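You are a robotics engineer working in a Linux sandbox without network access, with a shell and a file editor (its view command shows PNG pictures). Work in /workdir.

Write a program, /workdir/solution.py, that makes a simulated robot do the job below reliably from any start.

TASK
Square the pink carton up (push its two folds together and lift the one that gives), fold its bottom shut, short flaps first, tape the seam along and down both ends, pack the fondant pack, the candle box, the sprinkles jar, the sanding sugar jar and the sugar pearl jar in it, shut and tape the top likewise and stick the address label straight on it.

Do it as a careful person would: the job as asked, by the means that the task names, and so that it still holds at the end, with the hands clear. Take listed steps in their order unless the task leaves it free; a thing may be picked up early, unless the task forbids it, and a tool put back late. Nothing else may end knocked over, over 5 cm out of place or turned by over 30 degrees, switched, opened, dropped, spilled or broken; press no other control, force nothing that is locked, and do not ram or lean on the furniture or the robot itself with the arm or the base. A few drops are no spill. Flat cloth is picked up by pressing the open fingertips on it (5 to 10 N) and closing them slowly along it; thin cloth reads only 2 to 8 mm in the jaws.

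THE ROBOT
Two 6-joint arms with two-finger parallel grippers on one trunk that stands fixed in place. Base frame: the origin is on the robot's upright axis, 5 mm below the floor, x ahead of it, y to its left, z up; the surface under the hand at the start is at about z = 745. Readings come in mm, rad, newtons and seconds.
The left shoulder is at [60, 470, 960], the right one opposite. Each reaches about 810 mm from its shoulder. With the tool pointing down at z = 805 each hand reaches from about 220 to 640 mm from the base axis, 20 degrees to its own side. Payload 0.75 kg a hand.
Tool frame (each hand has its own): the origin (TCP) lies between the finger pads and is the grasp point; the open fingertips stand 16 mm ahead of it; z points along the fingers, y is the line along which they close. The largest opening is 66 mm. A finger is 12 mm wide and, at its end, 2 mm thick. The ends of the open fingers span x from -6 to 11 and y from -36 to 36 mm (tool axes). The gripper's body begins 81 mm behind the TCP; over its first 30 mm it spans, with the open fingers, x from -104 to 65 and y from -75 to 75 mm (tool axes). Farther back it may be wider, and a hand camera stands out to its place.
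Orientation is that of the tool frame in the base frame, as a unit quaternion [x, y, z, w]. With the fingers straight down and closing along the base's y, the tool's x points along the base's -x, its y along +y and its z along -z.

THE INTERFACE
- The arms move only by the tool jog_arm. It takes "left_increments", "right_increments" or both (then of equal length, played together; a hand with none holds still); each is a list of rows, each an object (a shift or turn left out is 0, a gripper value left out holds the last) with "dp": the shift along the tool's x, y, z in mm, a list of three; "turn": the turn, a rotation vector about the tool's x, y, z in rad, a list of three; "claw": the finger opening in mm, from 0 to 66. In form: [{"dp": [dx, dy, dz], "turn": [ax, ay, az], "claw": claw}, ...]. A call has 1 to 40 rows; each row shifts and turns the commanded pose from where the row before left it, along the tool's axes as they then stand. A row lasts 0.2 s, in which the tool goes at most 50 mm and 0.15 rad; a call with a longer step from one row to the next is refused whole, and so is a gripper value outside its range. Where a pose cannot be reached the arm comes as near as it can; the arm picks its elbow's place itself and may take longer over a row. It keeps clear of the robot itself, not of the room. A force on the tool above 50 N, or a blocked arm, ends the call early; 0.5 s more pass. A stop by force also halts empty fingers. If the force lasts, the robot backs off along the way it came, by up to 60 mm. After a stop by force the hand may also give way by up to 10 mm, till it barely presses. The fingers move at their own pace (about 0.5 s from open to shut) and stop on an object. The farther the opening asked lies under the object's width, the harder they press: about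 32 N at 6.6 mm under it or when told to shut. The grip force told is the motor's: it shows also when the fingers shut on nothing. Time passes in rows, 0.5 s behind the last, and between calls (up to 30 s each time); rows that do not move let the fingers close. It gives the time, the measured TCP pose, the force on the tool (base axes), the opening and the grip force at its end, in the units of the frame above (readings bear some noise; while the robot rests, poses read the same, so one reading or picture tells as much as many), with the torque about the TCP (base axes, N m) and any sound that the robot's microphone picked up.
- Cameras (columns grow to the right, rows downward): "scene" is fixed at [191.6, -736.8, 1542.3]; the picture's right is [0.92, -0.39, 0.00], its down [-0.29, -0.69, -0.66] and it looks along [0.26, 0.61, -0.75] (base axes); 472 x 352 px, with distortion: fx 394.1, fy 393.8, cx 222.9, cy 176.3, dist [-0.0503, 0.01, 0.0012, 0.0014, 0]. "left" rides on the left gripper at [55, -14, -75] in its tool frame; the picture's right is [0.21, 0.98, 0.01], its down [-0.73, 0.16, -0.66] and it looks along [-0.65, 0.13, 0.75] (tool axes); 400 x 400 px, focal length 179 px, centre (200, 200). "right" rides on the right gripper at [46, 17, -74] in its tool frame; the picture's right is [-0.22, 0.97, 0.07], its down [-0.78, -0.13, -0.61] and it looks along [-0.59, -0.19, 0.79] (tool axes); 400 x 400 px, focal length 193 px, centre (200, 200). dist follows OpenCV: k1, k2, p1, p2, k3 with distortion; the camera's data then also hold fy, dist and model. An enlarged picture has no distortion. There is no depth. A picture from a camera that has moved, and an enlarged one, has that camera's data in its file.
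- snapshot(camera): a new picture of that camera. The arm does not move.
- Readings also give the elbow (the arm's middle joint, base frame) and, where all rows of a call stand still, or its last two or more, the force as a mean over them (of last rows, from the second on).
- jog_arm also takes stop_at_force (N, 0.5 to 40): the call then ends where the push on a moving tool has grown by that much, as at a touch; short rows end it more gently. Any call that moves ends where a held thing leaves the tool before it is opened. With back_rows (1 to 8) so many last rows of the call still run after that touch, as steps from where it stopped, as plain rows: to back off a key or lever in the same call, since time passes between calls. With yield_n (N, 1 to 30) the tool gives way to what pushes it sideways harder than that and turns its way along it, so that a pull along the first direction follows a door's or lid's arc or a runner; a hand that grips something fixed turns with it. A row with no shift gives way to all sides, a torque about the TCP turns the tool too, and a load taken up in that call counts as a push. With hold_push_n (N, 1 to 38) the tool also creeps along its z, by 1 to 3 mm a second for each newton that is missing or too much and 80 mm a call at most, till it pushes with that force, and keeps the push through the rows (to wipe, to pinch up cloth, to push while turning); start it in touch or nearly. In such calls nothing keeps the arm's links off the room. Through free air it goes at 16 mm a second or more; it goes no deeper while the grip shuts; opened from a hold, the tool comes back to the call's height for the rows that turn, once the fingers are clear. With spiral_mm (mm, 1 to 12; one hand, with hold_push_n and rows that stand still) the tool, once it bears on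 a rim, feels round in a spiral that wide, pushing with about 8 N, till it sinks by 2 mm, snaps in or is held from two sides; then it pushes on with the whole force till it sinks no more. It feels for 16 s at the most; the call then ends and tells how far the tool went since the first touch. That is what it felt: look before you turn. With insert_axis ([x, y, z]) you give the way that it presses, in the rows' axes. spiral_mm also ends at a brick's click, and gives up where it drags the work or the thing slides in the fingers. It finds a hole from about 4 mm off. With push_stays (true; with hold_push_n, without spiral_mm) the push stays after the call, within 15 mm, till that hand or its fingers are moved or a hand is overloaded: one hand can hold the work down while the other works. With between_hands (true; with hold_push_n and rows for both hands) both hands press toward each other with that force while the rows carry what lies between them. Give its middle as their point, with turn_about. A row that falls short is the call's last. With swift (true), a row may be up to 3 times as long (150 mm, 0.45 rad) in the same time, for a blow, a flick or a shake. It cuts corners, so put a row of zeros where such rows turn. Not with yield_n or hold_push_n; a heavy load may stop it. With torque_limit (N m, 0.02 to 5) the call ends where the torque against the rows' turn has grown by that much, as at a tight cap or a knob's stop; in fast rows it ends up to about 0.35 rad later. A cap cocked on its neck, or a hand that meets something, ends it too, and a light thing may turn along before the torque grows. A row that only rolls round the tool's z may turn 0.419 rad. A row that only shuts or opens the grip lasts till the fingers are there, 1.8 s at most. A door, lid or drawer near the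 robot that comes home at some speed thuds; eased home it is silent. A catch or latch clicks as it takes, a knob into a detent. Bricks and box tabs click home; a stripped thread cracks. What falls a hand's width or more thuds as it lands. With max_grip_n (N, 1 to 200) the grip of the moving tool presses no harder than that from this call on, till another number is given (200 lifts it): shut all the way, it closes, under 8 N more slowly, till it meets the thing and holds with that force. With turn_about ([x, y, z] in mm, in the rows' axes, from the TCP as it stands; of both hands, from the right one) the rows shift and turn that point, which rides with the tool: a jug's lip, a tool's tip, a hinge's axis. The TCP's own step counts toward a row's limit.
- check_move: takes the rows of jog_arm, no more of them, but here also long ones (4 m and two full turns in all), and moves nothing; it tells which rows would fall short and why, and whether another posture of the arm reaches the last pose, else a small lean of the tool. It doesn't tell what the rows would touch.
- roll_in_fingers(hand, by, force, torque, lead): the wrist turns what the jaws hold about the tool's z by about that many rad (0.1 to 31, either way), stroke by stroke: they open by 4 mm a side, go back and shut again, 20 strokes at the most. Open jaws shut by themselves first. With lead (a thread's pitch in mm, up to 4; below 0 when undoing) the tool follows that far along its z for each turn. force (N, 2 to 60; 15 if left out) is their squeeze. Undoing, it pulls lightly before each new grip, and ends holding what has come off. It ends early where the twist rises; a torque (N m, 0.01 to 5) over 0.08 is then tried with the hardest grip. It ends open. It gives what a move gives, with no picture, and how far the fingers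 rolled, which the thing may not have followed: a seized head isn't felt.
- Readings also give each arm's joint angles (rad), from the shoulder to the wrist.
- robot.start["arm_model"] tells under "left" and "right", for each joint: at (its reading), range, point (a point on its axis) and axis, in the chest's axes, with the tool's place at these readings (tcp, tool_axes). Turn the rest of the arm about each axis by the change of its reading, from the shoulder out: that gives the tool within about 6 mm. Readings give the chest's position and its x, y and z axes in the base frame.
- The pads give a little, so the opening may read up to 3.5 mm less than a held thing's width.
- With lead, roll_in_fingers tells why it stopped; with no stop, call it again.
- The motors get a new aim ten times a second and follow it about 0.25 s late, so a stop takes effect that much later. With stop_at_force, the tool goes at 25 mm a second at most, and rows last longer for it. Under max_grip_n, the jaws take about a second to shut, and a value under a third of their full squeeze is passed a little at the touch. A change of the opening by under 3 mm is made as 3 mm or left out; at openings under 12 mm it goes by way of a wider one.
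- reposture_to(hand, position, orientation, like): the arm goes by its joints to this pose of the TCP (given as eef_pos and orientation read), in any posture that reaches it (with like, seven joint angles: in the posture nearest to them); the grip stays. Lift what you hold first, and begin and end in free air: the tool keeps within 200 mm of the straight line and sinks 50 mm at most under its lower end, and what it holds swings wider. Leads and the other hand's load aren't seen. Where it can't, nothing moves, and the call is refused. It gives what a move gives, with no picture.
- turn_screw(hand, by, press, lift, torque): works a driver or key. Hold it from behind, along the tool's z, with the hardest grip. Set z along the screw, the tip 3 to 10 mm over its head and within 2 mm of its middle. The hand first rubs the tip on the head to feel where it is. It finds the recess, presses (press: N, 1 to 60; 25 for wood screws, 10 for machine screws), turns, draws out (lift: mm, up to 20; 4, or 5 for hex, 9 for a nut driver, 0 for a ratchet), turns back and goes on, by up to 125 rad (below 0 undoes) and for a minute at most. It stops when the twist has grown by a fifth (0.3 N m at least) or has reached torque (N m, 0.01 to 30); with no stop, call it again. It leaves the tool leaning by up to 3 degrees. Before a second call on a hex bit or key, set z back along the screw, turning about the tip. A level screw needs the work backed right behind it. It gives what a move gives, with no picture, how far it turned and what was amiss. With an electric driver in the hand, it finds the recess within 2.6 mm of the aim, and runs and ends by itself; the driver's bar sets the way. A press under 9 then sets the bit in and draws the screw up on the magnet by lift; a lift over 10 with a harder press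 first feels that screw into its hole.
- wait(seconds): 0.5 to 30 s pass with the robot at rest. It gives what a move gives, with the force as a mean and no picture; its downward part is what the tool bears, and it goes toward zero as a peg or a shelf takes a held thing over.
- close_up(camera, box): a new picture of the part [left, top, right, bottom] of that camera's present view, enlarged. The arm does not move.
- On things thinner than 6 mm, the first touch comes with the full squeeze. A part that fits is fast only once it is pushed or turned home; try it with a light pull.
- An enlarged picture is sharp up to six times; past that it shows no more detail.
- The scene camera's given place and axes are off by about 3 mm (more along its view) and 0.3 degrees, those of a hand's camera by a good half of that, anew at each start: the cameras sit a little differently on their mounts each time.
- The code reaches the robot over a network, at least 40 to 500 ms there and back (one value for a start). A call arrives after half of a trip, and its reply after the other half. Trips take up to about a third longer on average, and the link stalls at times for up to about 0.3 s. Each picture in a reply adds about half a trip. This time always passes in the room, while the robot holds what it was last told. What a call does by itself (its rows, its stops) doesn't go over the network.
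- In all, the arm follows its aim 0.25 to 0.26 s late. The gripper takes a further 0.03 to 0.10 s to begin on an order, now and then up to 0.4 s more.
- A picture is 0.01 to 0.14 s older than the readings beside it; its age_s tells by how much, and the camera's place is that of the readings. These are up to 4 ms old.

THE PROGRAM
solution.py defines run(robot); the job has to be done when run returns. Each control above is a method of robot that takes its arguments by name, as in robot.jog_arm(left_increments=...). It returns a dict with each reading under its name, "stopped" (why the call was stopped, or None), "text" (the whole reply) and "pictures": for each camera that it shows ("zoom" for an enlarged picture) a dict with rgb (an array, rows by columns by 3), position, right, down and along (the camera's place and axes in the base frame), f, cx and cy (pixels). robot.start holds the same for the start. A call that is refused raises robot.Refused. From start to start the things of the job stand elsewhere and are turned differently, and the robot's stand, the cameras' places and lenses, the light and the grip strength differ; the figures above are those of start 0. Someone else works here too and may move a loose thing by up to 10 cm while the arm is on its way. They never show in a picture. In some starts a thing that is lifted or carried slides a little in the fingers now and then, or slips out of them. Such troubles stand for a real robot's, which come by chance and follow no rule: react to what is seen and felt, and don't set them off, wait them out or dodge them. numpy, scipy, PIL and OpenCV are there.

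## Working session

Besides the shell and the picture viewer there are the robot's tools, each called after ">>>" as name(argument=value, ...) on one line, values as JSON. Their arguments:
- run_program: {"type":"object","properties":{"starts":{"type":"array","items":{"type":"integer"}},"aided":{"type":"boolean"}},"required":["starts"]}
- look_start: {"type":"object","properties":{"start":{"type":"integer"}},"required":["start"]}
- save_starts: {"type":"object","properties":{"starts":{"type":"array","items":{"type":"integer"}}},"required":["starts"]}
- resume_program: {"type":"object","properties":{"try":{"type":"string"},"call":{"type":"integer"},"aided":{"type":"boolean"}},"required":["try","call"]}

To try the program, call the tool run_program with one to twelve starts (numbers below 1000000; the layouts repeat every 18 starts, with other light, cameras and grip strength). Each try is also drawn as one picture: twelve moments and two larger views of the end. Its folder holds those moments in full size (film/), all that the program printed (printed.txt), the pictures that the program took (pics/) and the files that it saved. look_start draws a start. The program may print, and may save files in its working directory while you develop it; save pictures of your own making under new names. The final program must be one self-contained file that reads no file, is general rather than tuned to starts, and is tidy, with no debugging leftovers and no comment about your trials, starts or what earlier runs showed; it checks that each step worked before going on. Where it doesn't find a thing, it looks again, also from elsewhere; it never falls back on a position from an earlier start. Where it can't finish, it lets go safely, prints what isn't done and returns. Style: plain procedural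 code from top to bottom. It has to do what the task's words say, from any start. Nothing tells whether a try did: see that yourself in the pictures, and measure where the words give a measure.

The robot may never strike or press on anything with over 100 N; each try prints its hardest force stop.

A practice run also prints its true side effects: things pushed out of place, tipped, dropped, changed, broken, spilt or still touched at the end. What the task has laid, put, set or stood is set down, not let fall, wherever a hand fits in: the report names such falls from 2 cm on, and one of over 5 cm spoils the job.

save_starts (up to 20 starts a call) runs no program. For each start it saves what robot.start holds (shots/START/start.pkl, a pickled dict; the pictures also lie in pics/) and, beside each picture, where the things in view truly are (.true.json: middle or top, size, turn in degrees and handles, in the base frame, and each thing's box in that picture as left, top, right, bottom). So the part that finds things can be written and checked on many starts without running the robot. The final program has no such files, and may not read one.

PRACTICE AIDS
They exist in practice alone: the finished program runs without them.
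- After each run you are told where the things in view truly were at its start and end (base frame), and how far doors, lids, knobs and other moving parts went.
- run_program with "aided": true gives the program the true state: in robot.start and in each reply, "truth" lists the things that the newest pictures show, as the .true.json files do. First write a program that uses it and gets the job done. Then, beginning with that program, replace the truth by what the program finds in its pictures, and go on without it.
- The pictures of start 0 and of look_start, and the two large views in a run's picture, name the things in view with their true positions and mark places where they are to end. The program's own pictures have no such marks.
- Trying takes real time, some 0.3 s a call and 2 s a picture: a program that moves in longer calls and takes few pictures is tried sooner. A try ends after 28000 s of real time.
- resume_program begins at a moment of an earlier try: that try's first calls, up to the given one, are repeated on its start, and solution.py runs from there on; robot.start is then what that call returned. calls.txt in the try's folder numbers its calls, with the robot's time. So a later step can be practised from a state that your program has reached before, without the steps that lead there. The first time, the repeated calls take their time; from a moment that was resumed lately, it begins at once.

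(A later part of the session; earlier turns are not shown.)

```bash
cd /workdir && cat src/base.py src/room.py src/run.py
```

```text
import re

import cv2
import numpy as np
from scipy.optimize import least_squares
from scipy.spatial.transform import Rotation

HANDS = ("left", "right")
SIDE = {"left": 1.0, "right": -1.0}
UP = np.array([0.0, 0.0, 1.0])
TIP = 16.0              # the fingertips stand this far ahead of the TCP

S = {}                  # what is known so far: the robot, its last reading, the commanded poses, the things


class Failed(Exception):
    """A step did not work and could not be put right."""


class Stopped(Failed):
    """The robot ended a move early."""


# ---------------------------------------------------------------- geometry

def vec(*v):
    return np.array(v, float)


def unit(v):
    return np.asarray(v, float) / np.linalg.norm(v)


def heading(deg):
    return vec(np.cos(np.radians(deg)), np.sin(np.radians(deg)), 0)


def bearing(v):
    return np.degrees(np.arctan2(v[1], v[0]))


def wrap(deg, period=360.0):
    return (deg + period / 2) % period - period / 2


def spin(axis, deg):
    return Rotation.from_rotvec(unit(axis) * np.radians(deg)).as_matrix()


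def rotvec(R):
    return Rotation.from_matrix(R).as_rotvec()


def rotmat(v):
    return Rotation.from_rotvec(v).as_matrix()


def aim(z, y=None, x=None):
    """Tool axes with the fingers along z, and the tool's y or x as near as can be to the one given."""
    z = unit(z)
    y = unit(np.cross(z, x)) if y is None else unit(y - z * np.dot(y, z))
    return np.column_stack([np.cross(y, z), y, z])


# ---------------------------------------------------------------- the arms

UPPER_ARM, FOREARM, HAND = 305.85, 300.0, 199.7
ELBOW_SET = np.arctan2(59.55, 300.0)
LOW = vec(-3.054, -1.815, 0.035, -3.054, -1.832, -3.054)
HIGH = vec(3.054, 1.221, 3.106, 3.054, 2.199, 3.054)
STIFFNESS = vec(50, 230, 230, 65, 45, 10)       # of the joints, N m for each radian
FRICTION = vec(4, 12, 12, 4, 3, 8) / 1000       # so many radians a joint stays behind its motor's aim
SAG = vec(15, 30, 35, 60, 60, 60) / 1000        # and at most so many it gives way under the weight
LONGEST_LEAD = 75.0     # the robot drops a command that lies farther than this from the tool
STATE = ("aim", "lead", "push", "sense")
MIRROR = np.diag([1.0, -1.0, 1.0])
TOOL_AT_ZERO = np.array([[0.0, 0, 1], [0, 1, 0], [-1, 0, 0]])


def about(i, rad):
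    c, s = np.cos(rad), np.sin(rad)
    R = np.eye(3)
    j, k = (i + 1) % 3, (i + 2) % 3
    R[j, j], R[j, k], R[k, j], R[k, k] = c, -s, s, c
    return R


def arm_points(hand, q):
    """Elbow, wrist, TCP and tool axes at the six joint angles q."""
    R = about(2, q[0]) @ about(1, q[1])
    elbow = vec(60, -470, 960) + R @ vec(59.55, 0, 300)
    R = R @ about(1, q[2] - np.pi / 2)
    wrist = elbow + FOREARM * R[:, 0]
    R = R @ about(0, q[3]) @ about(1, q[4]) @ about(0, q[5])
    M = MIRROR if hand == "left" else np.eye(3)
    return *(np.array([elbow, wrist, wrist + HAND * R[:, 0]]) @ M + S["base"][hand]), M @ R @ TOOL_AT_ZERO @ M


def joints_for(hand, p, R, near):
    """The joint angles nearest to `near` for a pose, whatever their range; None beyond the arm's length."""
    p = p - S["base"][hand]
    if hand == "left":
        p, R = MIRROR @ p, MIRROR @ R @ MIRROR
    w = p - HAND * R[:, 2] - vec(60, -470, 960)
    out, far = np.hypot(w[0], w[1]), np.linalg.norm(w)
    if not 120 < far < UPPER_ARM + FOREARM - 1:
        return None
    lift = np.arccos((UPPER_ARM ** 2 + far ** 2 - FOREARM ** 2) / (2 * UPPER_ARM * far))
    bend = np.arccos((far ** 2 - UPPER_ARM ** 2 - FOREARM ** 2) / (2 * UPPER_ARM * FOREARM))
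    q = [np.arctan2(w[1], w[0]), np.arctan2(out, w[2]) - lift - ELBOW_SET, bend + ELBOW_SET]
    W = (about(2, q[0]) @ about(1, q[1] + q[2] - np.pi / 2)).T @ R @ TOOL_AT_ZERO.T
    ways = []
    for s in (1, -1):
        way = vec(*q, np.arctan2(s * W[1, 0], -s * W[2, 0]), s * np.arccos(np.clip(W[0, 0], -1, 1)),
                  np.arctan2(s * W[0, 1], s * W[0, 2]))
        ways.append(near + wrap(way - near, 2 * np.pi))
    return min(ways, key=lambda way: np.abs(way - near).sum())


def joint_room(q):
    return -1.0 if q is None else min((q - LOW).min(), (HIGH - q).min())


def jacobian(hand, q):
    """Metres and radians at the TCP for each radian of each joint."""
    p, R = arm_points(hand, q)[2:]
    columns = []
    for nudge in 1e-5 * np.eye(6):
        p1, R1 = arm_points(hand, q + nudge)[2:]
        columns.append(np.r_[(p1 - p) / 1000, rotvec(R1 @ R.T)] / 1e-5)
    return np.column_stack(columns)


def read_pose(hand):
    r = S["reading"]
    return r[hand + "_eef_pos"] + S["base"][hand], Rotation.from_quat(r[hand + "_orientation"]).as_matrix()


def joints(hand):
    """The true joint angles: those read, put right by the offsets found in the calibration."""
    q = np.delete(np.array(S["reading"][hand + "_joint angles"], float), 2)
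    finer = joints_for(hand, *read_pose(hand), q)
    return (q if finer is None or np.abs(finer - q).max() > 0.03 else finer) + S["offset"][hand]


def pose(hand):
    return arm_points(hand, joints(hand))[2:]


def force(hand):
    return np.array(S["reading"][hand + "_wrist_force"], float)


def moment(hand):
    return np.array(S["reading"][hand + "_moment"], float)


def opening(hand):
    return S["reading"][hand + "_gripper_width"]


def aimed(hand):
    return arm_points(hand, S["aim"][hand])[2:]


def way(p=None, R=None, claw=None, push=None, q=None):
    """A way point: reached along a line, or with all joints turning evenly if they are given.

    `push` is the force that the hand is to press with there, with or without a torque about the TCP."""
    return dict(p=p, R=R, claw=claw, push=None if push is None else np.r_[push, 0, 0, 0][:6], q=q)


def within_reach(hand, p, R):
    """A pose, drawn in if it lies just beyond the stretched arm, and steeper if the left gripper comes near the platform."""
    for _ in range(12):
        if hand == "right" or p[0] > 400 or R[0, 2] < 0.4 or gaps(p + GRIPPER @ R.T, [PLATFORM]).min() > 14:
            break
        tip, R = p + TIP * R[:, 2], spin(vec(0, 1, 0), 1) @ R
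        p = tip - TIP * R[:, 2]
    wrist = p - HAND * R[:, 2] - vec(60, 470 * SIDE[hand], 960) - S["base"][hand]
    return p - np.clip(np.linalg.norm(wrist) - 600, 0, 25) * unit(wrist), R


def lowest(hand, q):
    return hand_points(*arm_points(hand, q)[2:], 66)[:, 2].min()


def leg(hand, q0, point, speed, turn, rows=None):
    """The joint angles from q0 to a way point, one row apart; on a way by the joints the hand is kept from dipping."""
    p0, R0 = arm_points(hand, q0)[2:]
    if point["q"] is not None:
        change = point["q"] - q0
        rates = [jacobian(hand, q0 + t * change) @ change for t in np.linspace(0, 1, 5)]
        need = max(max(np.linalg.norm(r[:3]) * 5000 / speed, np.linalg.norm(r[3:]) / turn) for r in rates)
        rows = rows or int(max(need, np.abs(change).max() / 0.2)) + 1
        steps, floor = [q0 + change * k / rows for k in range(1, rows + 1)], min(lowest(hand, q0), lowest(hand, point["q"]))
        for q in steps:
            p = arm_points(hand, q)[2]
            q[1] -= max(floor - 3 - lowest(hand, q), 0) / np.hypot(p[0] - 60, p[1] - 470 * SIDE[hand])
        return steps
    shift = np.zeros(3) if point["p"] is None else point["p"] - p0
    twist = np.zeros(3) if point["R"] is None else rotvec(R0.T @ point["R"])
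    rows = rows or int(max(np.linalg.norm(shift) * 5 / speed, np.linalg.norm(twist) / turn)) + 1
    out = [q0]
    for k in range(1, rows + 1):
        out.append(joints_for(hand, *within_reach(hand, p0 + shift * k / rows, R0 @ rotmat(twist * k / rows)), out[-1]))
        if joint_room(out[-1]) < 0:
            raise Failed(f"the {hand} arm does not reach {np.round(p0 + shift * k / rows)}")
    return out[1:]


def ordered(hand, q, lead):
    """The pose to command so that the motors aim `lead` beyond the true joint angles q."""
    return arm_points(hand, np.clip(q + lead - S["offset"][hand], LOW + 0.01, HIGH - 0.01))[2:]


def lead_for(hand, q, push):
    """How far the motors must aim beyond the joint angles q for the hand to press with that force and torque."""
    J = jacobian(hand, q)
    lead = J.T @ push / STIFFNESS
    return lead / max(1.0, 1000 * np.linalg.norm(J[:3] @ lead) / (0.7 * LONGEST_LEAD))


def strain(hand):
    return np.linalg.norm(S["command"][hand][0] - read_pose(hand)[0])


def state_of(hand):
    return np.array([S[key][hand] for key in STATE])


def plan_rows(paths, speed, turn):
    """For each hand its rows, the hands in time with each other.

    A row holds the joint angles, the motors' lead, the part of it that is a push, the way that each joint last
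    turned (its friction acts against that), and the opening."""
    plan = {hand: [(state_of(hand), None)] for hand in paths}
    for i in range(max(len(path) for path in paths.values())):
        points = {hand: path[min(i, len(path) - 1)] for hand, path in paths.items()}
        rows = max(len(leg(hand, plan[hand][-1][0][0], point, speed, turn)) for hand, point in points.items())
        for hand, point in points.items():
            q0, _, push0, sense = plan[hand][-1][0]
            steps = leg(hand, q0, point, speed, turn, rows)
            push1 = 0 if point["push"] is None else lead_for(hand, steps[-1], point["push"])
            for k, (before, q) in enumerate(zip([q0] + steps, steps)):
                sense = np.clip(sense + (q - before) / 0.003, -1, 1)
                push = push0 + (push1 - push0) * (k + 1) / rows
                plan[hand].append((np.array([q, S["trim"][hand] + FRICTION * sense + push, push, sense]), point["claw"]))
    return {hand: rows[1:] for hand, rows in plan.items()}


def short_rows(plan):
    """The same plan, with rows that are too long for the robot split up."""
    fine, last = {hand: [] for hand in plan}, {hand: state_of(hand) for hand in plan}
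    for rows in zip(*plan.values()):
        parts = 1
        for hand, (state, _) in zip(plan, rows):
            (p0, R0), (p1, R1) = ordered(hand, *last[hand][:2]), ordered(hand, *state[:2])
            parts = max(parts, 1 + int(max(np.linalg.norm(p1 - p0) / 45, np.linalg.norm(rotvec(R0.T @ R1)) / 0.135,
                                           np.abs(state[0] - last[hand][0]).max() / 0.25)))
        for hand, (state, claw) in zip(plan, rows):
            fine[hand] += [(last[hand] + (state - last[hand]) * (k + 1) / parts, claw) for k in range(parts)]
            last[hand] = state
    return fine


def play(plan, options):
    """Send planned rows to the robot. Gives why they were stopped, or None, and the commanded poses on the way."""
    orders, passed = {}, {}
    for hand, rows in plan.items():
        passed[hand] = [S["command"][hand]] + [ordered(hand, *state[:2]) for state, _ in rows]
        orders[hand + "_increments"] = [
            {"dp": (R0.T @ (p1 - p0)).tolist(), "turn": rotvec(R0.T @ R1).tolist(),
             **({} if claw is None else {"claw": float(claw)})}
            for (p0, R0), (p1, R1), (_, claw) in zip(passed[hand], passed[hand][1:], rows)]
    S["reading"] = S["robot"].jog_arm(**orders, **options)
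    S["heard"] += S["reading"].get("heard") or ""
    short = [float(mm) for mm in re.findall(r"short by ([\d.]+) mm", S["reading"]["text"])]
    S["astray"].update(plan if short else ())
    return S["reading"]["stopped"] or ("out of reach" if sum(short) > 15 else None), passed


def move(left=None, right=None, speed=150, turn=0.12, **options):
    """Take the hands through way points. The move goes on when something that lay between the fingers leaves them."""
    paths = {hand: [path] if isinstance(path, dict) else path for hand, path in zip(HANDS, (left, right)) if path}
    plan, restarts, S["heard"] = plan_rows(paths, speed, turn), 0, ""
    while any(plan.values()):
        plan = short_rows(plan)
        part = {hand: rows[:40] for hand, rows in plan.items()}
        stopped, passed = play(part, options)
        if S["held"] and S["held"][0] == "gun" and opening("right") < 8:
            stopped, S["held"], S["gun fell"] = "left without the tape gun", None, True
        if stopped and "left the tool" in stopped and restarts < 12:
            restarts += 1
            row = re.search(r"row (\d+)", stopped)
            count = len(next(iter(plan.values())))
            done = min(int(row[1]) if row else 40, 40, count - 1)
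            plan = {hand: plan.get(hand, [(state_of(hand), None)] * count)[done:] for hand in HANDS}
            for hand in HANDS:
                take_stock(hand)
        elif stopped:
            for hand in part if "row's line" in stopped else HANDS:
                take_stock(hand, passed[hand] if "row's line" in stopped else None)
            raise Stopped("a hand was " + stopped)
        else:
            for hand, rows in part.items():
                S["command"][hand] = passed[hand][-1]
                for key, value in zip(STATE, rows[-1][0]):
                    S[key][hand] = value
            plan = {hand: rows[40:] for hand, rows in plan.items()}
            for hand in HANDS if max(map(strain, HANDS)) > LONGEST_LEAD else ():
                take_stock(hand)


def press_on(hand, path, **options):
    """A move that may well be stopped by what the hand meets. Tells whether it was."""
    try:
        move(**{hand: path}, **options)
    except Stopped:
        restate(hand)
        return True
    return False


def travel(left=None, right=None, speed=200, turn=0.12):
    """Move through free air, and learn from where the hands come to rest how much the joints sag there."""
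    move(left, right, speed, turn)
    for hand, path in zip(HANDS, (left, right)):
        behind = np.abs(S["aim"][hand] + S["lead"][hand] - joints(hand))
        if path and (hand in S["astray"] or (behind > SAG + vec(0, 0.025, 0, 0, 0, 0)).any()):
            restate(hand)
        if path:
            short = S["aim"][hand] - joints(hand)
            S["trim"][hand] = np.clip(S["trim"][hand] + 0.8 * short, -SAG, SAG)
            S["aim"][hand], S["lead"][hand] = joints(hand), S["lead"][hand] + short


def restate(hand):
    """Give the robot the commanded pose outright: rows only add to it, and it is changed unasked near the robot."""
    p, R = S["command"][hand]
    before = S["aim"][hand] + S["lead"][hand] - joints(hand)
    try:
        S["reading"] = S["robot"].reposture_to(hand=hand, position=(p - S["base"][hand]).tolist(), like=list(S["reading"][hand + "_joint angles"]),
                                               orientation=Rotation.from_matrix(R).as_quat().tolist())
        S["astray"].discard(hand)
    except S["robot"].Refused as e:
        log('refused', e)
    log(f"[{S['robot'].n}] restate", hand, (1000 * before).astype(int), (1000 * (S["aim"][hand] + S["lead"][hand] - joints(hand))).astype(int))


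def take_stock(hand, line=None):
    """Note where a stop has left the commanded pose: on the rows' line as far as the tool got, or else at the tool."""
    p, R = read_pose(hand)
    places = [] if line else [(p, R)]
    for (p0, R0), (p1, R1) in zip(line, line[1:]) if line else []:
        t = np.clip(np.dot(p - p0, p1 - p0) / max(np.dot(p1 - p0, p1 - p0), 1e-9), 0, 1)
        places.append((p0 + t * (p1 - p0), R0 @ rotmat(t * rotvec(R0.T @ R1))))
    S["command"][hand] = min(places, key=lambda place: np.linalg.norm(place[0] - p))
    q = joints_for(hand, *S["command"][hand], joints(hand) - S["offset"][hand])
    S["aim"][hand] = joints(hand)
    S["lead"][hand] = np.zeros(6) if q is None else q + S["offset"][hand] - joints(hand)
    S["push"][hand], S["sense"][hand] = np.zeros(6), np.zeros(6)


def course(hand, *path):
    """The joint angles all along a path, begun with the wrist bent its usual way."""
    steps = [joints_for(hand, *within_reach(hand, path[0]["p"], path[0]["R"]), vec(0, 0, 1.5, 0, 1.5, 0))]
    if steps[0] is not None and steps[0][4] < 0:
        steps[0] = wrap(steps[0] * vec(1, 1, 1, 1, -1, 1) + np.pi * vec(0, 0, 0, 1, 0, 1), 2 * np.pi)
    if joint_room(steps[0]) < 0:
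        raise Failed(f"the {hand} arm does not reach {np.round(path[0]['p'])}")
    for point in path[1:]:
        steps += leg(hand, steps[-1], point, 150, 0.12)
    return np.array(steps)


def posture(hand, *path):
    return course(hand, *path)[0]


def onto(hand, *path):
    """A way point that takes the arm by its joints to the beginning of a path."""
    return way(q=posture(hand, *path), claw=path[0]["claw"])


def begin(robot):
    S.update(robot=robot, reading=robot.start, held=None, astray=set(), command={}, base={hand: np.zeros(3) for hand in HANDS})
    for key in STATE + ("trim", "offset"):
        S[key] = {hand: np.zeros(6) for hand in HANDS}
    for hand in HANDS:
        take_stock(hand)
        restate(hand)


# ---------------------------------------------------------------- room for the hands

def block(centre, axes, size, round=False):
    return dict(centre=np.array(centre, float), axes=axes, size=np.array(size, float), round=round)


PLATFORM = block((0, 0, 783), np.eye(3), (356, 1200, 100))      # that the arms stand on


def gaps(points, blocks):
    """The distance from each point to the nearest of the blocks, below zero inside one."""
    least = np.full(points.shape[:-1], 1000.0)
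    for b in blocks:
        local = np.abs((points - b["centre"]) @ b["axes"])
        if b["round"]:
            local[..., 0], local[..., 1] = np.hypot(local[..., 0], local[..., 1]), 0
        out = local - b["size"] / 2
        least = np.minimum(least, np.linalg.norm(np.maximum(out, 0), axis=-1) + np.minimum(out.max(-1), 0))
    return least


def lattice(*spans):
    return np.stack(np.meshgrid(*[np.linspace(*span) for span in spans]), -1).reshape(-1, len(spans))


def footprint(thing):
    ring = np.array([heading(deg) for deg in range(0, 360, 15)])
    ring = ring / (1 if thing["round"] else np.abs(ring).max(1)[:, None])
    return thing["centre"] + (np.vstack([ring, ring + UP]) * thing["size"] / 2) @ thing["axes"].T


FINGERS = lattice((-1, 1, 3), (-1, 1, 2), (0, 1, 7)).T
GRIPPER = np.vstack([lattice((-25, 25, 2), (-75, 75, 9), (-111, -81, 3)), lattice((40, 65, 2), (-30, 30, 4), (-100, -70, 3)),
                     lattice((-111, -60, 4), (-21, 21, 3), (-140, -96, 3)), lattice((-35, 35, 3), (-35, 35, 3), (-200, -120, 4))])


def hand_points(p, R, claw):
    u, v, t = FINGERS
    fingers = np.column_stack([u * (7 + 23 * t), v * (claw / 2 + 2 + 19 * np.minimum(1.8 * t, 1)), TIP - 97 * t])
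    return p + np.vstack([fingers, GRIPPER]) @ R.T


def stretch(hand, p, R):
    return np.linalg.norm(p - HAND * R[:, 2] - vec(60, 470 * SIDE[hand], 960) - S["base"][hand])


def reaches(hand, *path, most=592):
    """Whether the arm gets along a path with room in its joints, its elbow and its wrist never straight."""
    if max(stretch(hand, w["p"], w["R"]) for w in path) > most:
        return False
    try:
        steps = course(hand, *path)
    except Failed:
        return False
    return joint_room(steps) > 0.08 and steps[:, 4].min() > 0.2


def obstacles(but=None):
    return [b for name, b in S["things"].items() if name != but] + S["carton blocks"] + [PLATFORM]


# ---------------------------------------------------------------- the job

def retreat():
    """Ease off, set down what is held where it was taken from, and draw both hands back."""
    name, holder, p, R = S["held"] or (None,) * 4
    for hand in HANDS:
        take_stock(hand)
        restate(hand)
    for hand in HANDS:
        here, axes = aimed(hand)
        claw = None if hand == holder else min(opening(hand) + 30, 66)
        back = here + 10 * UP - (0 if hand == holder else 20) * axes[:, 2]
        try:
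            move(**{hand: [way(claw=claw), way(back), aloft(hand, back, axes, 280 + 150 * (hand == holder and name == "gun"))]}, speed=80)
        except Failed:
            restate(hand)
    stand_back([hand for hand in HANDS if hand != holder])
    if S.pop("gun fell", False):
        recover_gun()
    elif name == "gun":
        return_gun()
    elif name:
        put(holder, name, [p], R, 240)
    stand_back()


def attempt(step, tries):
    """Do a step, anew after a mishap."""
    for left in reversed(range(tries)):
        try:
            return step()
        except (Failed, S["robot"].Refused) as why:
            log('RETRY', step.__name__, repr(why)[:200]); peek(S['work'] + 60 * UP, 330)
            retreat()
            if not left:
                raise
```

```bash
cd /workdir && cat src/flaps.py src/carton.py; cat tmp/whole.py
```

```text
# ---------------------------------------------------------------- the flaps

def flap_hinge(box, flap):
    """The way out of the carton at an upper flap, the way along its hinge, the hinge's middle and its length."""
    C, a, m = box
    return {"near": (-a, m, C - 111.5 * a - 3.5 * UP, 146), "far": (a, m, C + 111.5 * a - 3.5 * UP, 146),
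            "left": (m, a, C + 76.5 * m, 220), "right": (-m, a, C - 76.5 * m, 220)}[flap]


def on_flap(box, flap, angle, radius, R, along=0.0, face=1, press=0.0, claw=0, finger=0):
    """A way point with the fingertips on a flap that is folded in by `angle`, on its outer (1) or inner (-1) face.

    `along` is the place along the hinge, ahead or to the left; `finger` picks one fingertip of an open hand."""
    out, side, hinge, _ = flap_hinge(box, flap)
    s, c = np.sin(np.radians(angle)), np.cos(np.radians(angle))
    normal = face * (c * out + s * UP)
    tip = hinge + along * side + radius * (c * UP - s * out) + 3 * normal
    return way(tip - R @ vec(0, finger * (claw / 2 + 1), TIP), R, claw, -press * normal)


def raised(point, by):
    return dict(point, p=point["p"] + (by * UP if np.isscalar(by) else by), push=None)


def pushing(point, push):
    return dict(point, push=np.r_[push, 0, 0, 0])


def slant(direction, pitch):
    return unit(direction) * np.cos(np.radians(pitch)) - UP * np.sin(np.radians(pitch))


def hooked(direction):
    """Tool axes that slant down in that direction with one finger above the other, so that its pad faces downward."""
    return aim(slant(direction, 48), x=np.cross(UP, direction))


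def set_carton(within=9, aside=0):
    """Draw the standing carton by its right flap to the work place, or so far to the right of it."""
    goal = S["work"] - (0, aside, 0)
    for attempt in range(6):
        box = C, a, m = see_carton()
        shift_by, turn_by = (goal - C) * (1, 1, 0), wrap(S["yaw"] - bearing(a))
        if max(np.linalg.norm(shift_by), 2.6 * abs(turn_by)) < within + 1.5 * attempt:
            return box
        fold, swing = min(S["standing"][7], 0), []
        p = C - 76.5 * m + 55 * spin(a, -fold) @ UP
        for t in np.linspace(0, 1, 6):
            Q = spin(UP, turn_by * t)
            swing.append(way(C + shift_by * t + Q @ (p - C), Q @ spin(a, -fold) @ aim((0.3 * (Q @ a)[0] + fold / 80) * a - UP, x=-a)))
        before, after = [raised(point, -65 * point["R"][:, 2]) for point in (swing[0], swing[-1])]
        travel(right=onto("right", dict(before, claw=60), *swing))
        move(right=[swing[0], way(claw=0), way()] + swing + [way(), way(claw=40), way(), after], speed=80, turn=0.08)
        stand_back(["right"])
        S["standing"][:3] = *goal[:2], S["yaw"]
    raise Failed("the carton could not be set in its place")


def splay(flap):
    """Bend an upper flap outward with one hand, while the other one holds the carton by a short flap."""
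    box = C, a, m = carton_box()
    hand, other = HANDS if flap in ("left", "near") else HANDS[::-1]
    held, most = "far" if flap == "near" else "near", 100 if flap in HANDS else 85
    out, _, _, length = flap_hinge(box, flap)
    R = {"left": aim(0.4 * a - m - UP, x=-UP), "right": aim(0.6 * m - UP, x=-UP)}
    arc = [on_flap(box, flap, angle, radius, R[hand], -50 * (flap in HANDS), -1, press) for angle, radius, press in
           ((25, 70, 0), (10, 55, 0), (-0.3 * most, 48, 2), (-0.6 * most, 48, 3), (-0.8 * most, 48, 4), (-most, 48, 5), (-0.5 * most, 52, 0))]
    angle = S["standing"][4 + FLAPS.index(held)]
    if angle > -15:
        grip = on_flap(box, held, angle, 48, aim(-0.8 * SIDE[other] * m - UP, x=-SIDE[other] * m), 15 * SIDE[other], 0, 0, 40)
        off = raised(grip, -70 * grip["R"][:, 2])
    else:
        grip, off = on_flap(box, held, angle, 14, R[other], face=-1), on_flap(box, held, 15, 70, R[other])
    travel(**{hand: [onto(hand, raised(arc[0], 45), *arc), arc[0]], other: [onto(other, raised(off, 30), grip), off]})
    move(**{other: [grip, way(claw=0), way()]}, speed=80)
    move(**{hand: arc[1:-1], other: [pushing(way(), -press * out * length / 220) for press in (3.5, 3.5, 2.5, 1.5)]}, speed=70)
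    rep(); peek(C, 240)
    move(**{hand: [arc[-1], raised(arc[-1], 70)], other: [way(), way(claw=off["claw"]), off, raised(off, 30)]}, speed=100)
    S["folds"][FLAPS.index(flap)] = -0.5 * most
    stand_back()


def open_top():
    """Bend all four upper flaps outward till they stay clear of the gripper."""
    for _ in range(10):
        set_carton()
        upright = [flap for flap in ("left", "right", "near", "far") if S["standing"][4 + FLAPS.index(flap)] > -30]
        if not upright:
            return
        splay(upright[0])
    raise Failed("the top flaps do not stay open")


def erect():
    """Set the carton in its place, and stand the long flaps up if they lean outward."""
    for beyond in (10, 22, 34, None):
        box = C, a, m = set_carton(9 if S["height"] > 150 else 14)
        if beyond is None or (S["standing"][[5, 7]] > (-13, -24)).all():
            return box
        arcs = {hand: [on_flap(box, hand, angle, radius, aim(-SIDE[hand] * m - 0.45 * UP, x=-UP), press=press, claw=50) for angle, radius, press in
                       ((-75, 100, 0), (-55, 55, 1), (-25, 55, 3), (beyond, 55, 4), (-40, 60, 0))] for hand in HANDS}
        travel(**{hand: [onto(hand, raised(arc[0], 90), *arc), arc[0]] for hand, arc in arcs.items()})
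        move(**{hand: arc[1:] + [raised(arc[-1], 130)] for hand, arc in arcs.items()}, speed=70)
        S["folds"][[1, 3]] = -12
        stand_back()


def fold_far_flap():
    """Hold the carton by its near flap, draw the far one in, and take that end's edge between the right fingers."""
    box = C, a, m = S["box"] = erect()
    start, R = min(S["standing"][4], S["standing"][6], 0) - 5, aim(-0.8 * m - UP, x=-m)
    gather = ((start - 20, 65 - start / 2, 0), (start, 58, 0.5), (0, 55, 1))
    hold = [on_flap(box, "near", angle, radius, R, 15, 1, press, 50, 1) for angle, radius, press in gather] + [on_flap(box, "near", 3, 55, R, 15)]
    pull = [on_flap(box, "far", angle, radius, aim(np.interp(angle, (-40, 75), (0.5, 0)) * m - UP, x=m), -8, 1, press, 50, 1)
            for angle, radius, press in gather + ((25, 58, 2), (50, 58, 3), (80, 54, 4), (110, 50, 4))]
    travel(left=[onto("left", raised(hold[0], 50), *hold), hold[0]], right=[onto("right", raised(pull[0], 50), *pull), pull[0]])
    move(left=hold[1:] + [way()] * 3, right=pull[1:3], speed=60)
    move(left=[pushing(hold[-1], press * a) for press in (2, 2.5, 1.5, 0)], right=pull[3:], speed=60)
    tips(); peek(C, 240)
    move(right=[raised(pull[-1], 80), astride(12, 66, 56), astride(14, 0, 56)], speed=80)
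    if S["height"] > 150:
        move(right=[astride(16, -30, 60, 4), astride(8, -30, 19, 4)] + [astride(8, -30, 19, 4)] * 10, speed=60)
        tips(); peek(C, 240)
        move(right=astride(13, -30, 30, 4))
    else:
        move(right=[astride(16, -20, 60, 12), astride(20, -20, 48, 12)], speed=60)
    tips(); peek(C, 240); mark('far')
    travel(left=[way(claw=40), way(), way(hold[-1]["p"] - 60 * R[:, 2])])


def astride(inside, height, claw, press=0):
    """A way point with one of the right fingers outside the far wall and the other over the far flap."""
    C, a, m = S["box"]
    return way(C + (111.5 - inside) * a + (height + TIP - 3.5) * UP, aim(-UP, x=m), claw, -press * UP)


def fork(angle, radius, along, ahead, down, roll=0, claw=66):
    """A way point with one of the left fingers on the near flap and the other one outside the left flap."""
    C, a, _ = S["box"]
    line = slant(a, np.interp(C[0] + S["height"], (450, 490), (34, 24)))      # steeper where the arms' platform is near
    R = spin(line, roll) @ aim(line, x=-UP)
    return pushing(on_flap(S["box"], "near", angle, radius, R, along, claw=claw, finger=-1), ahead * a - down * UP)


def rolled_fork():
    """Way points that fold the left flap halfway with the outer finger, so that it keeps the far flap down."""
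    return [fork(95, 47, along, 0, 10, roll, claw) for along, roll, claw in ((22, 0, 66), (30, 15, 66), (30, 50, 66), (30, 75, 56), (30, 85, 50))]


def fold_near_flap():
    """Push the near flap in. The far one cannot be creased far in over the goods, so there it is held down."""
    aside = np.clip(38 - S["standing"][5], 30, 54)
    push = [fork(*step) for step in ((-25, 65, aside, 0, 0), (0, 62, aside, 2, 0), (25, 62, aside - 3, 3.5, 1),
                                     (50, 62, aside / 2 + 11, 3.5, 2), (75, 56, 25, 2, 4), (94, 48, 23, 1, 12))]
    travel(left=[onto("left", raised(push[0], 60), *push), push[0]])
    move(left=push[1:], speed=60)
    if S["height"] < 150:
        press_on("left", rolled_fork(), speed=40)
        move(left=pushing(way(), -10 * UP))
    else:
        move(left=fork(94, 48, 15, 1, 14), speed=40)
    tips(); peek(S["box"][0], 240); mark('fork')
    move(right=[astride(16, -20, 60), astride(16, 10, 60), astride(16, 90, 60)], speed=80)


def fold_right_flap():
    """Fold the right flap over the short ones, and draw the left hand out as it comes down.

    The upper finger ends on the flap and the lower one at the wall, where it keeps the carton from sliding."""
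    box = C, a, m = S["box"]
    arc = [on_flap(box, "right", angle, radius, hooked(m), -62, 1, press, 66, 1) for angle, radius, press in
           ((-35, 62, 0), (0, 53, 2), (25, 48, 4), (50, 42, 5), (65, 39, 6), (75, 39, 8), (90, 42, 12))]
    travel(right=[onto("right", raised(arc[0], 70), *arc), arc[0]])
    move(right=arc[1:-2], speed=60)
    rep(); peek(C, 240); mark('right')
    if S["height"] < 150:
        move(left=rolled_fork()[::-1], speed=40)
        rep(); peek(C, 240)
    p = aimed("left")[0]
    move(left=[way(p + 3 * UP - 15 * a, claw=66), way(p - 50 * a + 10 * UP), way(p - 75 * a + 28 * UP)], right=arc[-2:], speed=60)
    travel(left=way(aimed("left")[0] + 60 * UP + 40 * m))
    S["folds"] = vec(90, 0, 90, 90)
    mark('out')


def fold_left_flap():
    box = C, a, m = locate_carton()
    if S["standing"][[4, 6]].min() < 55:
        raise Failed("the short flaps did not stay under the long ones")
    start = S["standing"][5]
    fold = [on_flap(box, "left", angle, 58, hooked(spin(UP, -40) @ a), -80, 1, press) for angle, press in
            zip(np.r_[start - 35, np.linspace(start, 90, 5)], (0, 1, 3, 4, 5, 8))]
    travel(left=[onto("left", raised(fold[0], 70), *fold), fold[0]])
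    move(left=fold[1:], speed=60)
    rep('crease')


def hold_seam(beyond):
    """Set the left finger so far beyond the seam that its pad holds both long flaps; the right hand holds them meanwhile."""
    S["folds"] = vec(90, 90, 90, 50)
    box = C, a, m = see_carton()
    both = [on_flap(box, "right", angle, 46, aim(-UP, x=-a), 10, 1, press, 66, -1) for angle, press in ((15, 0), (45, 2), (70, 5), (90, 14))]
    travel(right=[onto("right", raised(both[0], 70), *both), both[0]])
    move(right=both[1:], speed=60)
    S["folds"][:] = 90
    box = C, a, m = locate_carton()
    hold = on_flap(box, "left", 90, 76.5 + beyond, hooked(spin(UP, -40) @ a), -88, 1, 12, 66, 1)
    travel(left=[way(), way(aimed("left")[0] + 35 * UP - 5 * a), raised(hold, 60 * UP - 14 * a), raised(hold, 20 * UP - 10 * a)], speed=80)
    travel(left=raised(hold, 10), speed=40)
    move(left=[raised(hold, 0), hold, hold], speed=40)
    rep('hold'); peek(C, 240)
    travel(right=[way(), raised(both[-1], 100)])


def shut_end():
    """Fold the upper flaps, the short ones first, and leave the left hand on the left one."""
    fold_far_flap()
    fold_near_flap()
    fold_right_flap()
    fold_left_flap()
    travel(right=[way()] + [way(aimed("right")[0] + up * UP - back * S["box"][2]) for up, back in ((30, 30), (90, 120))])


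def hold_shut():
    """Get both long flaps under the left finger."""
    beyond = 7
    for _ in range(4):
        hold_seam(beyond)
        see_carton()
        left, right = S["standing"][[5, 7]]
        if min(left, right) > 70:
            return stand_back(["right"])
        beyond += 4 * np.sign(left - right)
        lift_left_hand()
        S["folds"] = vec(90, 50, 90, 50)
        fold_left_flap()
    raise Failed("the long flaps could not be held shut")


def lift_left_hand():
    p, (_, a, m) = aimed("left")[0], carton_box()
    travel(left=[way(), way(p + 25 * UP - 25 * a), way(p + 110 * UP - 40 * a + 60 * m)])


# ---------------------------------------------------------------- seeing the carton

FLAPS = ("near", "left", "far", "right")


def tube_faces(folds, corner=90, open_below=True):
    """The carton about its middle: x along the seam, z along the tube; the upper flaps are folded in as given."""
    side = 76.7 * heading(corner)
    corners = [vec(-111.7, 0, 0) - side, vec(-111.7, 0, 0) + side, vec(111.7, 0, 0) + side, vec(111.7, 0, 0) - side]
    faces = [] if open_below else [corners - 49 * UP]
    for i, fold in enumerate(folds):
        p, q, hinge = corners[i], corners[(i + 1) % 4], (48, 52)[i % 2] * UP
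        along = unit(q - p)
        ray, low = 74 * spin(along, fold) @ UP, hinge + (73 if open_below else 1) * UP
        faces += [(p - low, q - low, q + hinge, p + hinge),
                  hinge + np.array([p + 4 * along, q - 4 * along, q - 4 * along + ray, p + 4 * along + ray])]
    return np.array(faces)


def lying_faces(x, y, yaw, corner):
    """The carton lying on a long wall, whose middle is at x, y."""
    faces = tube_faces((0, 0, 0, 0), corner) + 78.2 * heading(corner)
    return faces @ np.array([heading(yaw), UP, heading(yaw + 90)]) + (x, y, S["table"])


def standing_faces(x, y, yaw, corner, *folds):
    return tube_faces(folds, corner, S["height"] > 150) @ spin(UP, yaw).T + (x, y, S["table"] + S["height"] - 50.5)


def match_carton(shape, first, spread):
    """Fit shape(numbers) to the pink in new pictures. Gives the numbers, and whether they fit well."""
    views, first, spread = [snap(camera) for camera in HANDS + ("scene",)], np.array(first, float), np.array(spread, float)
    maps = [pink(view, 0.05) for view in views]
    gains = [np.nan_to_num(shown - 0.4) / (covered(view, shape(*first)).sum() + 3000) for view, shown in zip(views, maps)]

    def overlap(numbers):
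        faces = shape(*numbers)
        return sum(gain[covered(view, faces) > 0].sum() for view, gain in zip(views, gains))

    def scene(numbers):
        faces = shape(*numbers)
        return [(view, faces) for view in views]

    nudges = np.pad(lattice((-1, 1, 3), (-1, 1, 3), (-0.6, 0.6, 3)), ((0, 0), (0, len(first) - 3)))
    for steps in ((20, 12, 8, 5), (80, 50, 35, 20, 20, 12, 12, 8, 5)):
        numbers = first
        for step in steps:
            numbers = max(numbers + step * nudges, key=overlap)
        for fold in np.eye(len(first))[4:]:
            numbers = numbers + fold * max(range(-130, 91, 10), key=lambda by: overlap(numbers + by * fold) - abs(by) / 8000 - (abs(numbers @ fold + by) > 95))
        numbers, doubt, agree = fit(scene, numbers, spread, maps, (8, 6, 4, 3, 2))
        inside, around = agreement(views, maps, shape(*numbers))
        carton_log(shape, numbers, views, inside, around, agree)
        if inside > 0.45 and around < 0.1:
            return numbers, True
    return numbers, False


def stand_back(hands=HANDS):
    """Take the hands up and aside, to where their cameras see the work place."""
    places = {"left": vec(330, 290 if S["carton blocks"] else 130, 290), "right": vec(260, -380, 300)}
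    travel(**{hand: onto(hand, looking(places[hand] + S["table"] * UP, S["work"] + vec(0, -30, 60), 0)) for hand in hands})


def see_flat_carton():
    S["flat"], found = match_carton(lambda *numbers: flat_faces(*numbers, S["table"]), S["flat"], (12, 12, 5))
    if not found:
        raise Failed("the flat carton is not to be seen")


def carton_box():
    """The middle between the upper hinges of the standing carton, the way along its seam and the way to the left."""
    x, y, yaw = S["standing"][:3]
    return vec(x, y, S["table"] + S["height"]), heading(yaw), heading(yaw + 90)


def locate_carton():
    S["standing"], found = match_carton(standing_faces, np.r_[S["standing"][:3], 90, S["folds"]], (12, 12, 5, 3, 5, 5, 5, 5))
    if not found:
        raise Failed("the carton does not stand as it should")
    return carton_box()


def see_carton():
    top = carton_box()[0]
    travel(right=onto("right", looking(top + (-90, -60, 225), top, 0)))
    return locate_carton()
def s_survey(): survey(); gauge(); stand_back()
DSTEPS=[('survey',s_survey,1),('square',open_carton,3),('stood',stand_on_end,3),('bshut',shut_end,4),('btape',tape_end,1),
 ('flip',turn_over,1),('splay',open_top,3),('pack',pack,3),('tshut',shut_end,4),('ttape',tape_end,1),('label',stick_label,1)]
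def steps(first=None,last=None):
    N=[s[0] for s in DSTEPS]; S.setdefault('held',None); S.setdefault('astray',set())
    for k,f,n in DSTEPS[N.index(first) if first else 0:N.index(last)+1 if last else None]: S['step']=k; attempt(f,n); mark(k)
def tried(first=None,last=None):
    import traceback
    try: steps(first,last); log('END ok')
    except Exception as e:
        log('END',S['step'],repr(e)[:200],[(f.name,f.lineno) for f in traceback.extract_tb(e.__traceback__)][3:8]); peek(S['work']+60*UP,330)
```

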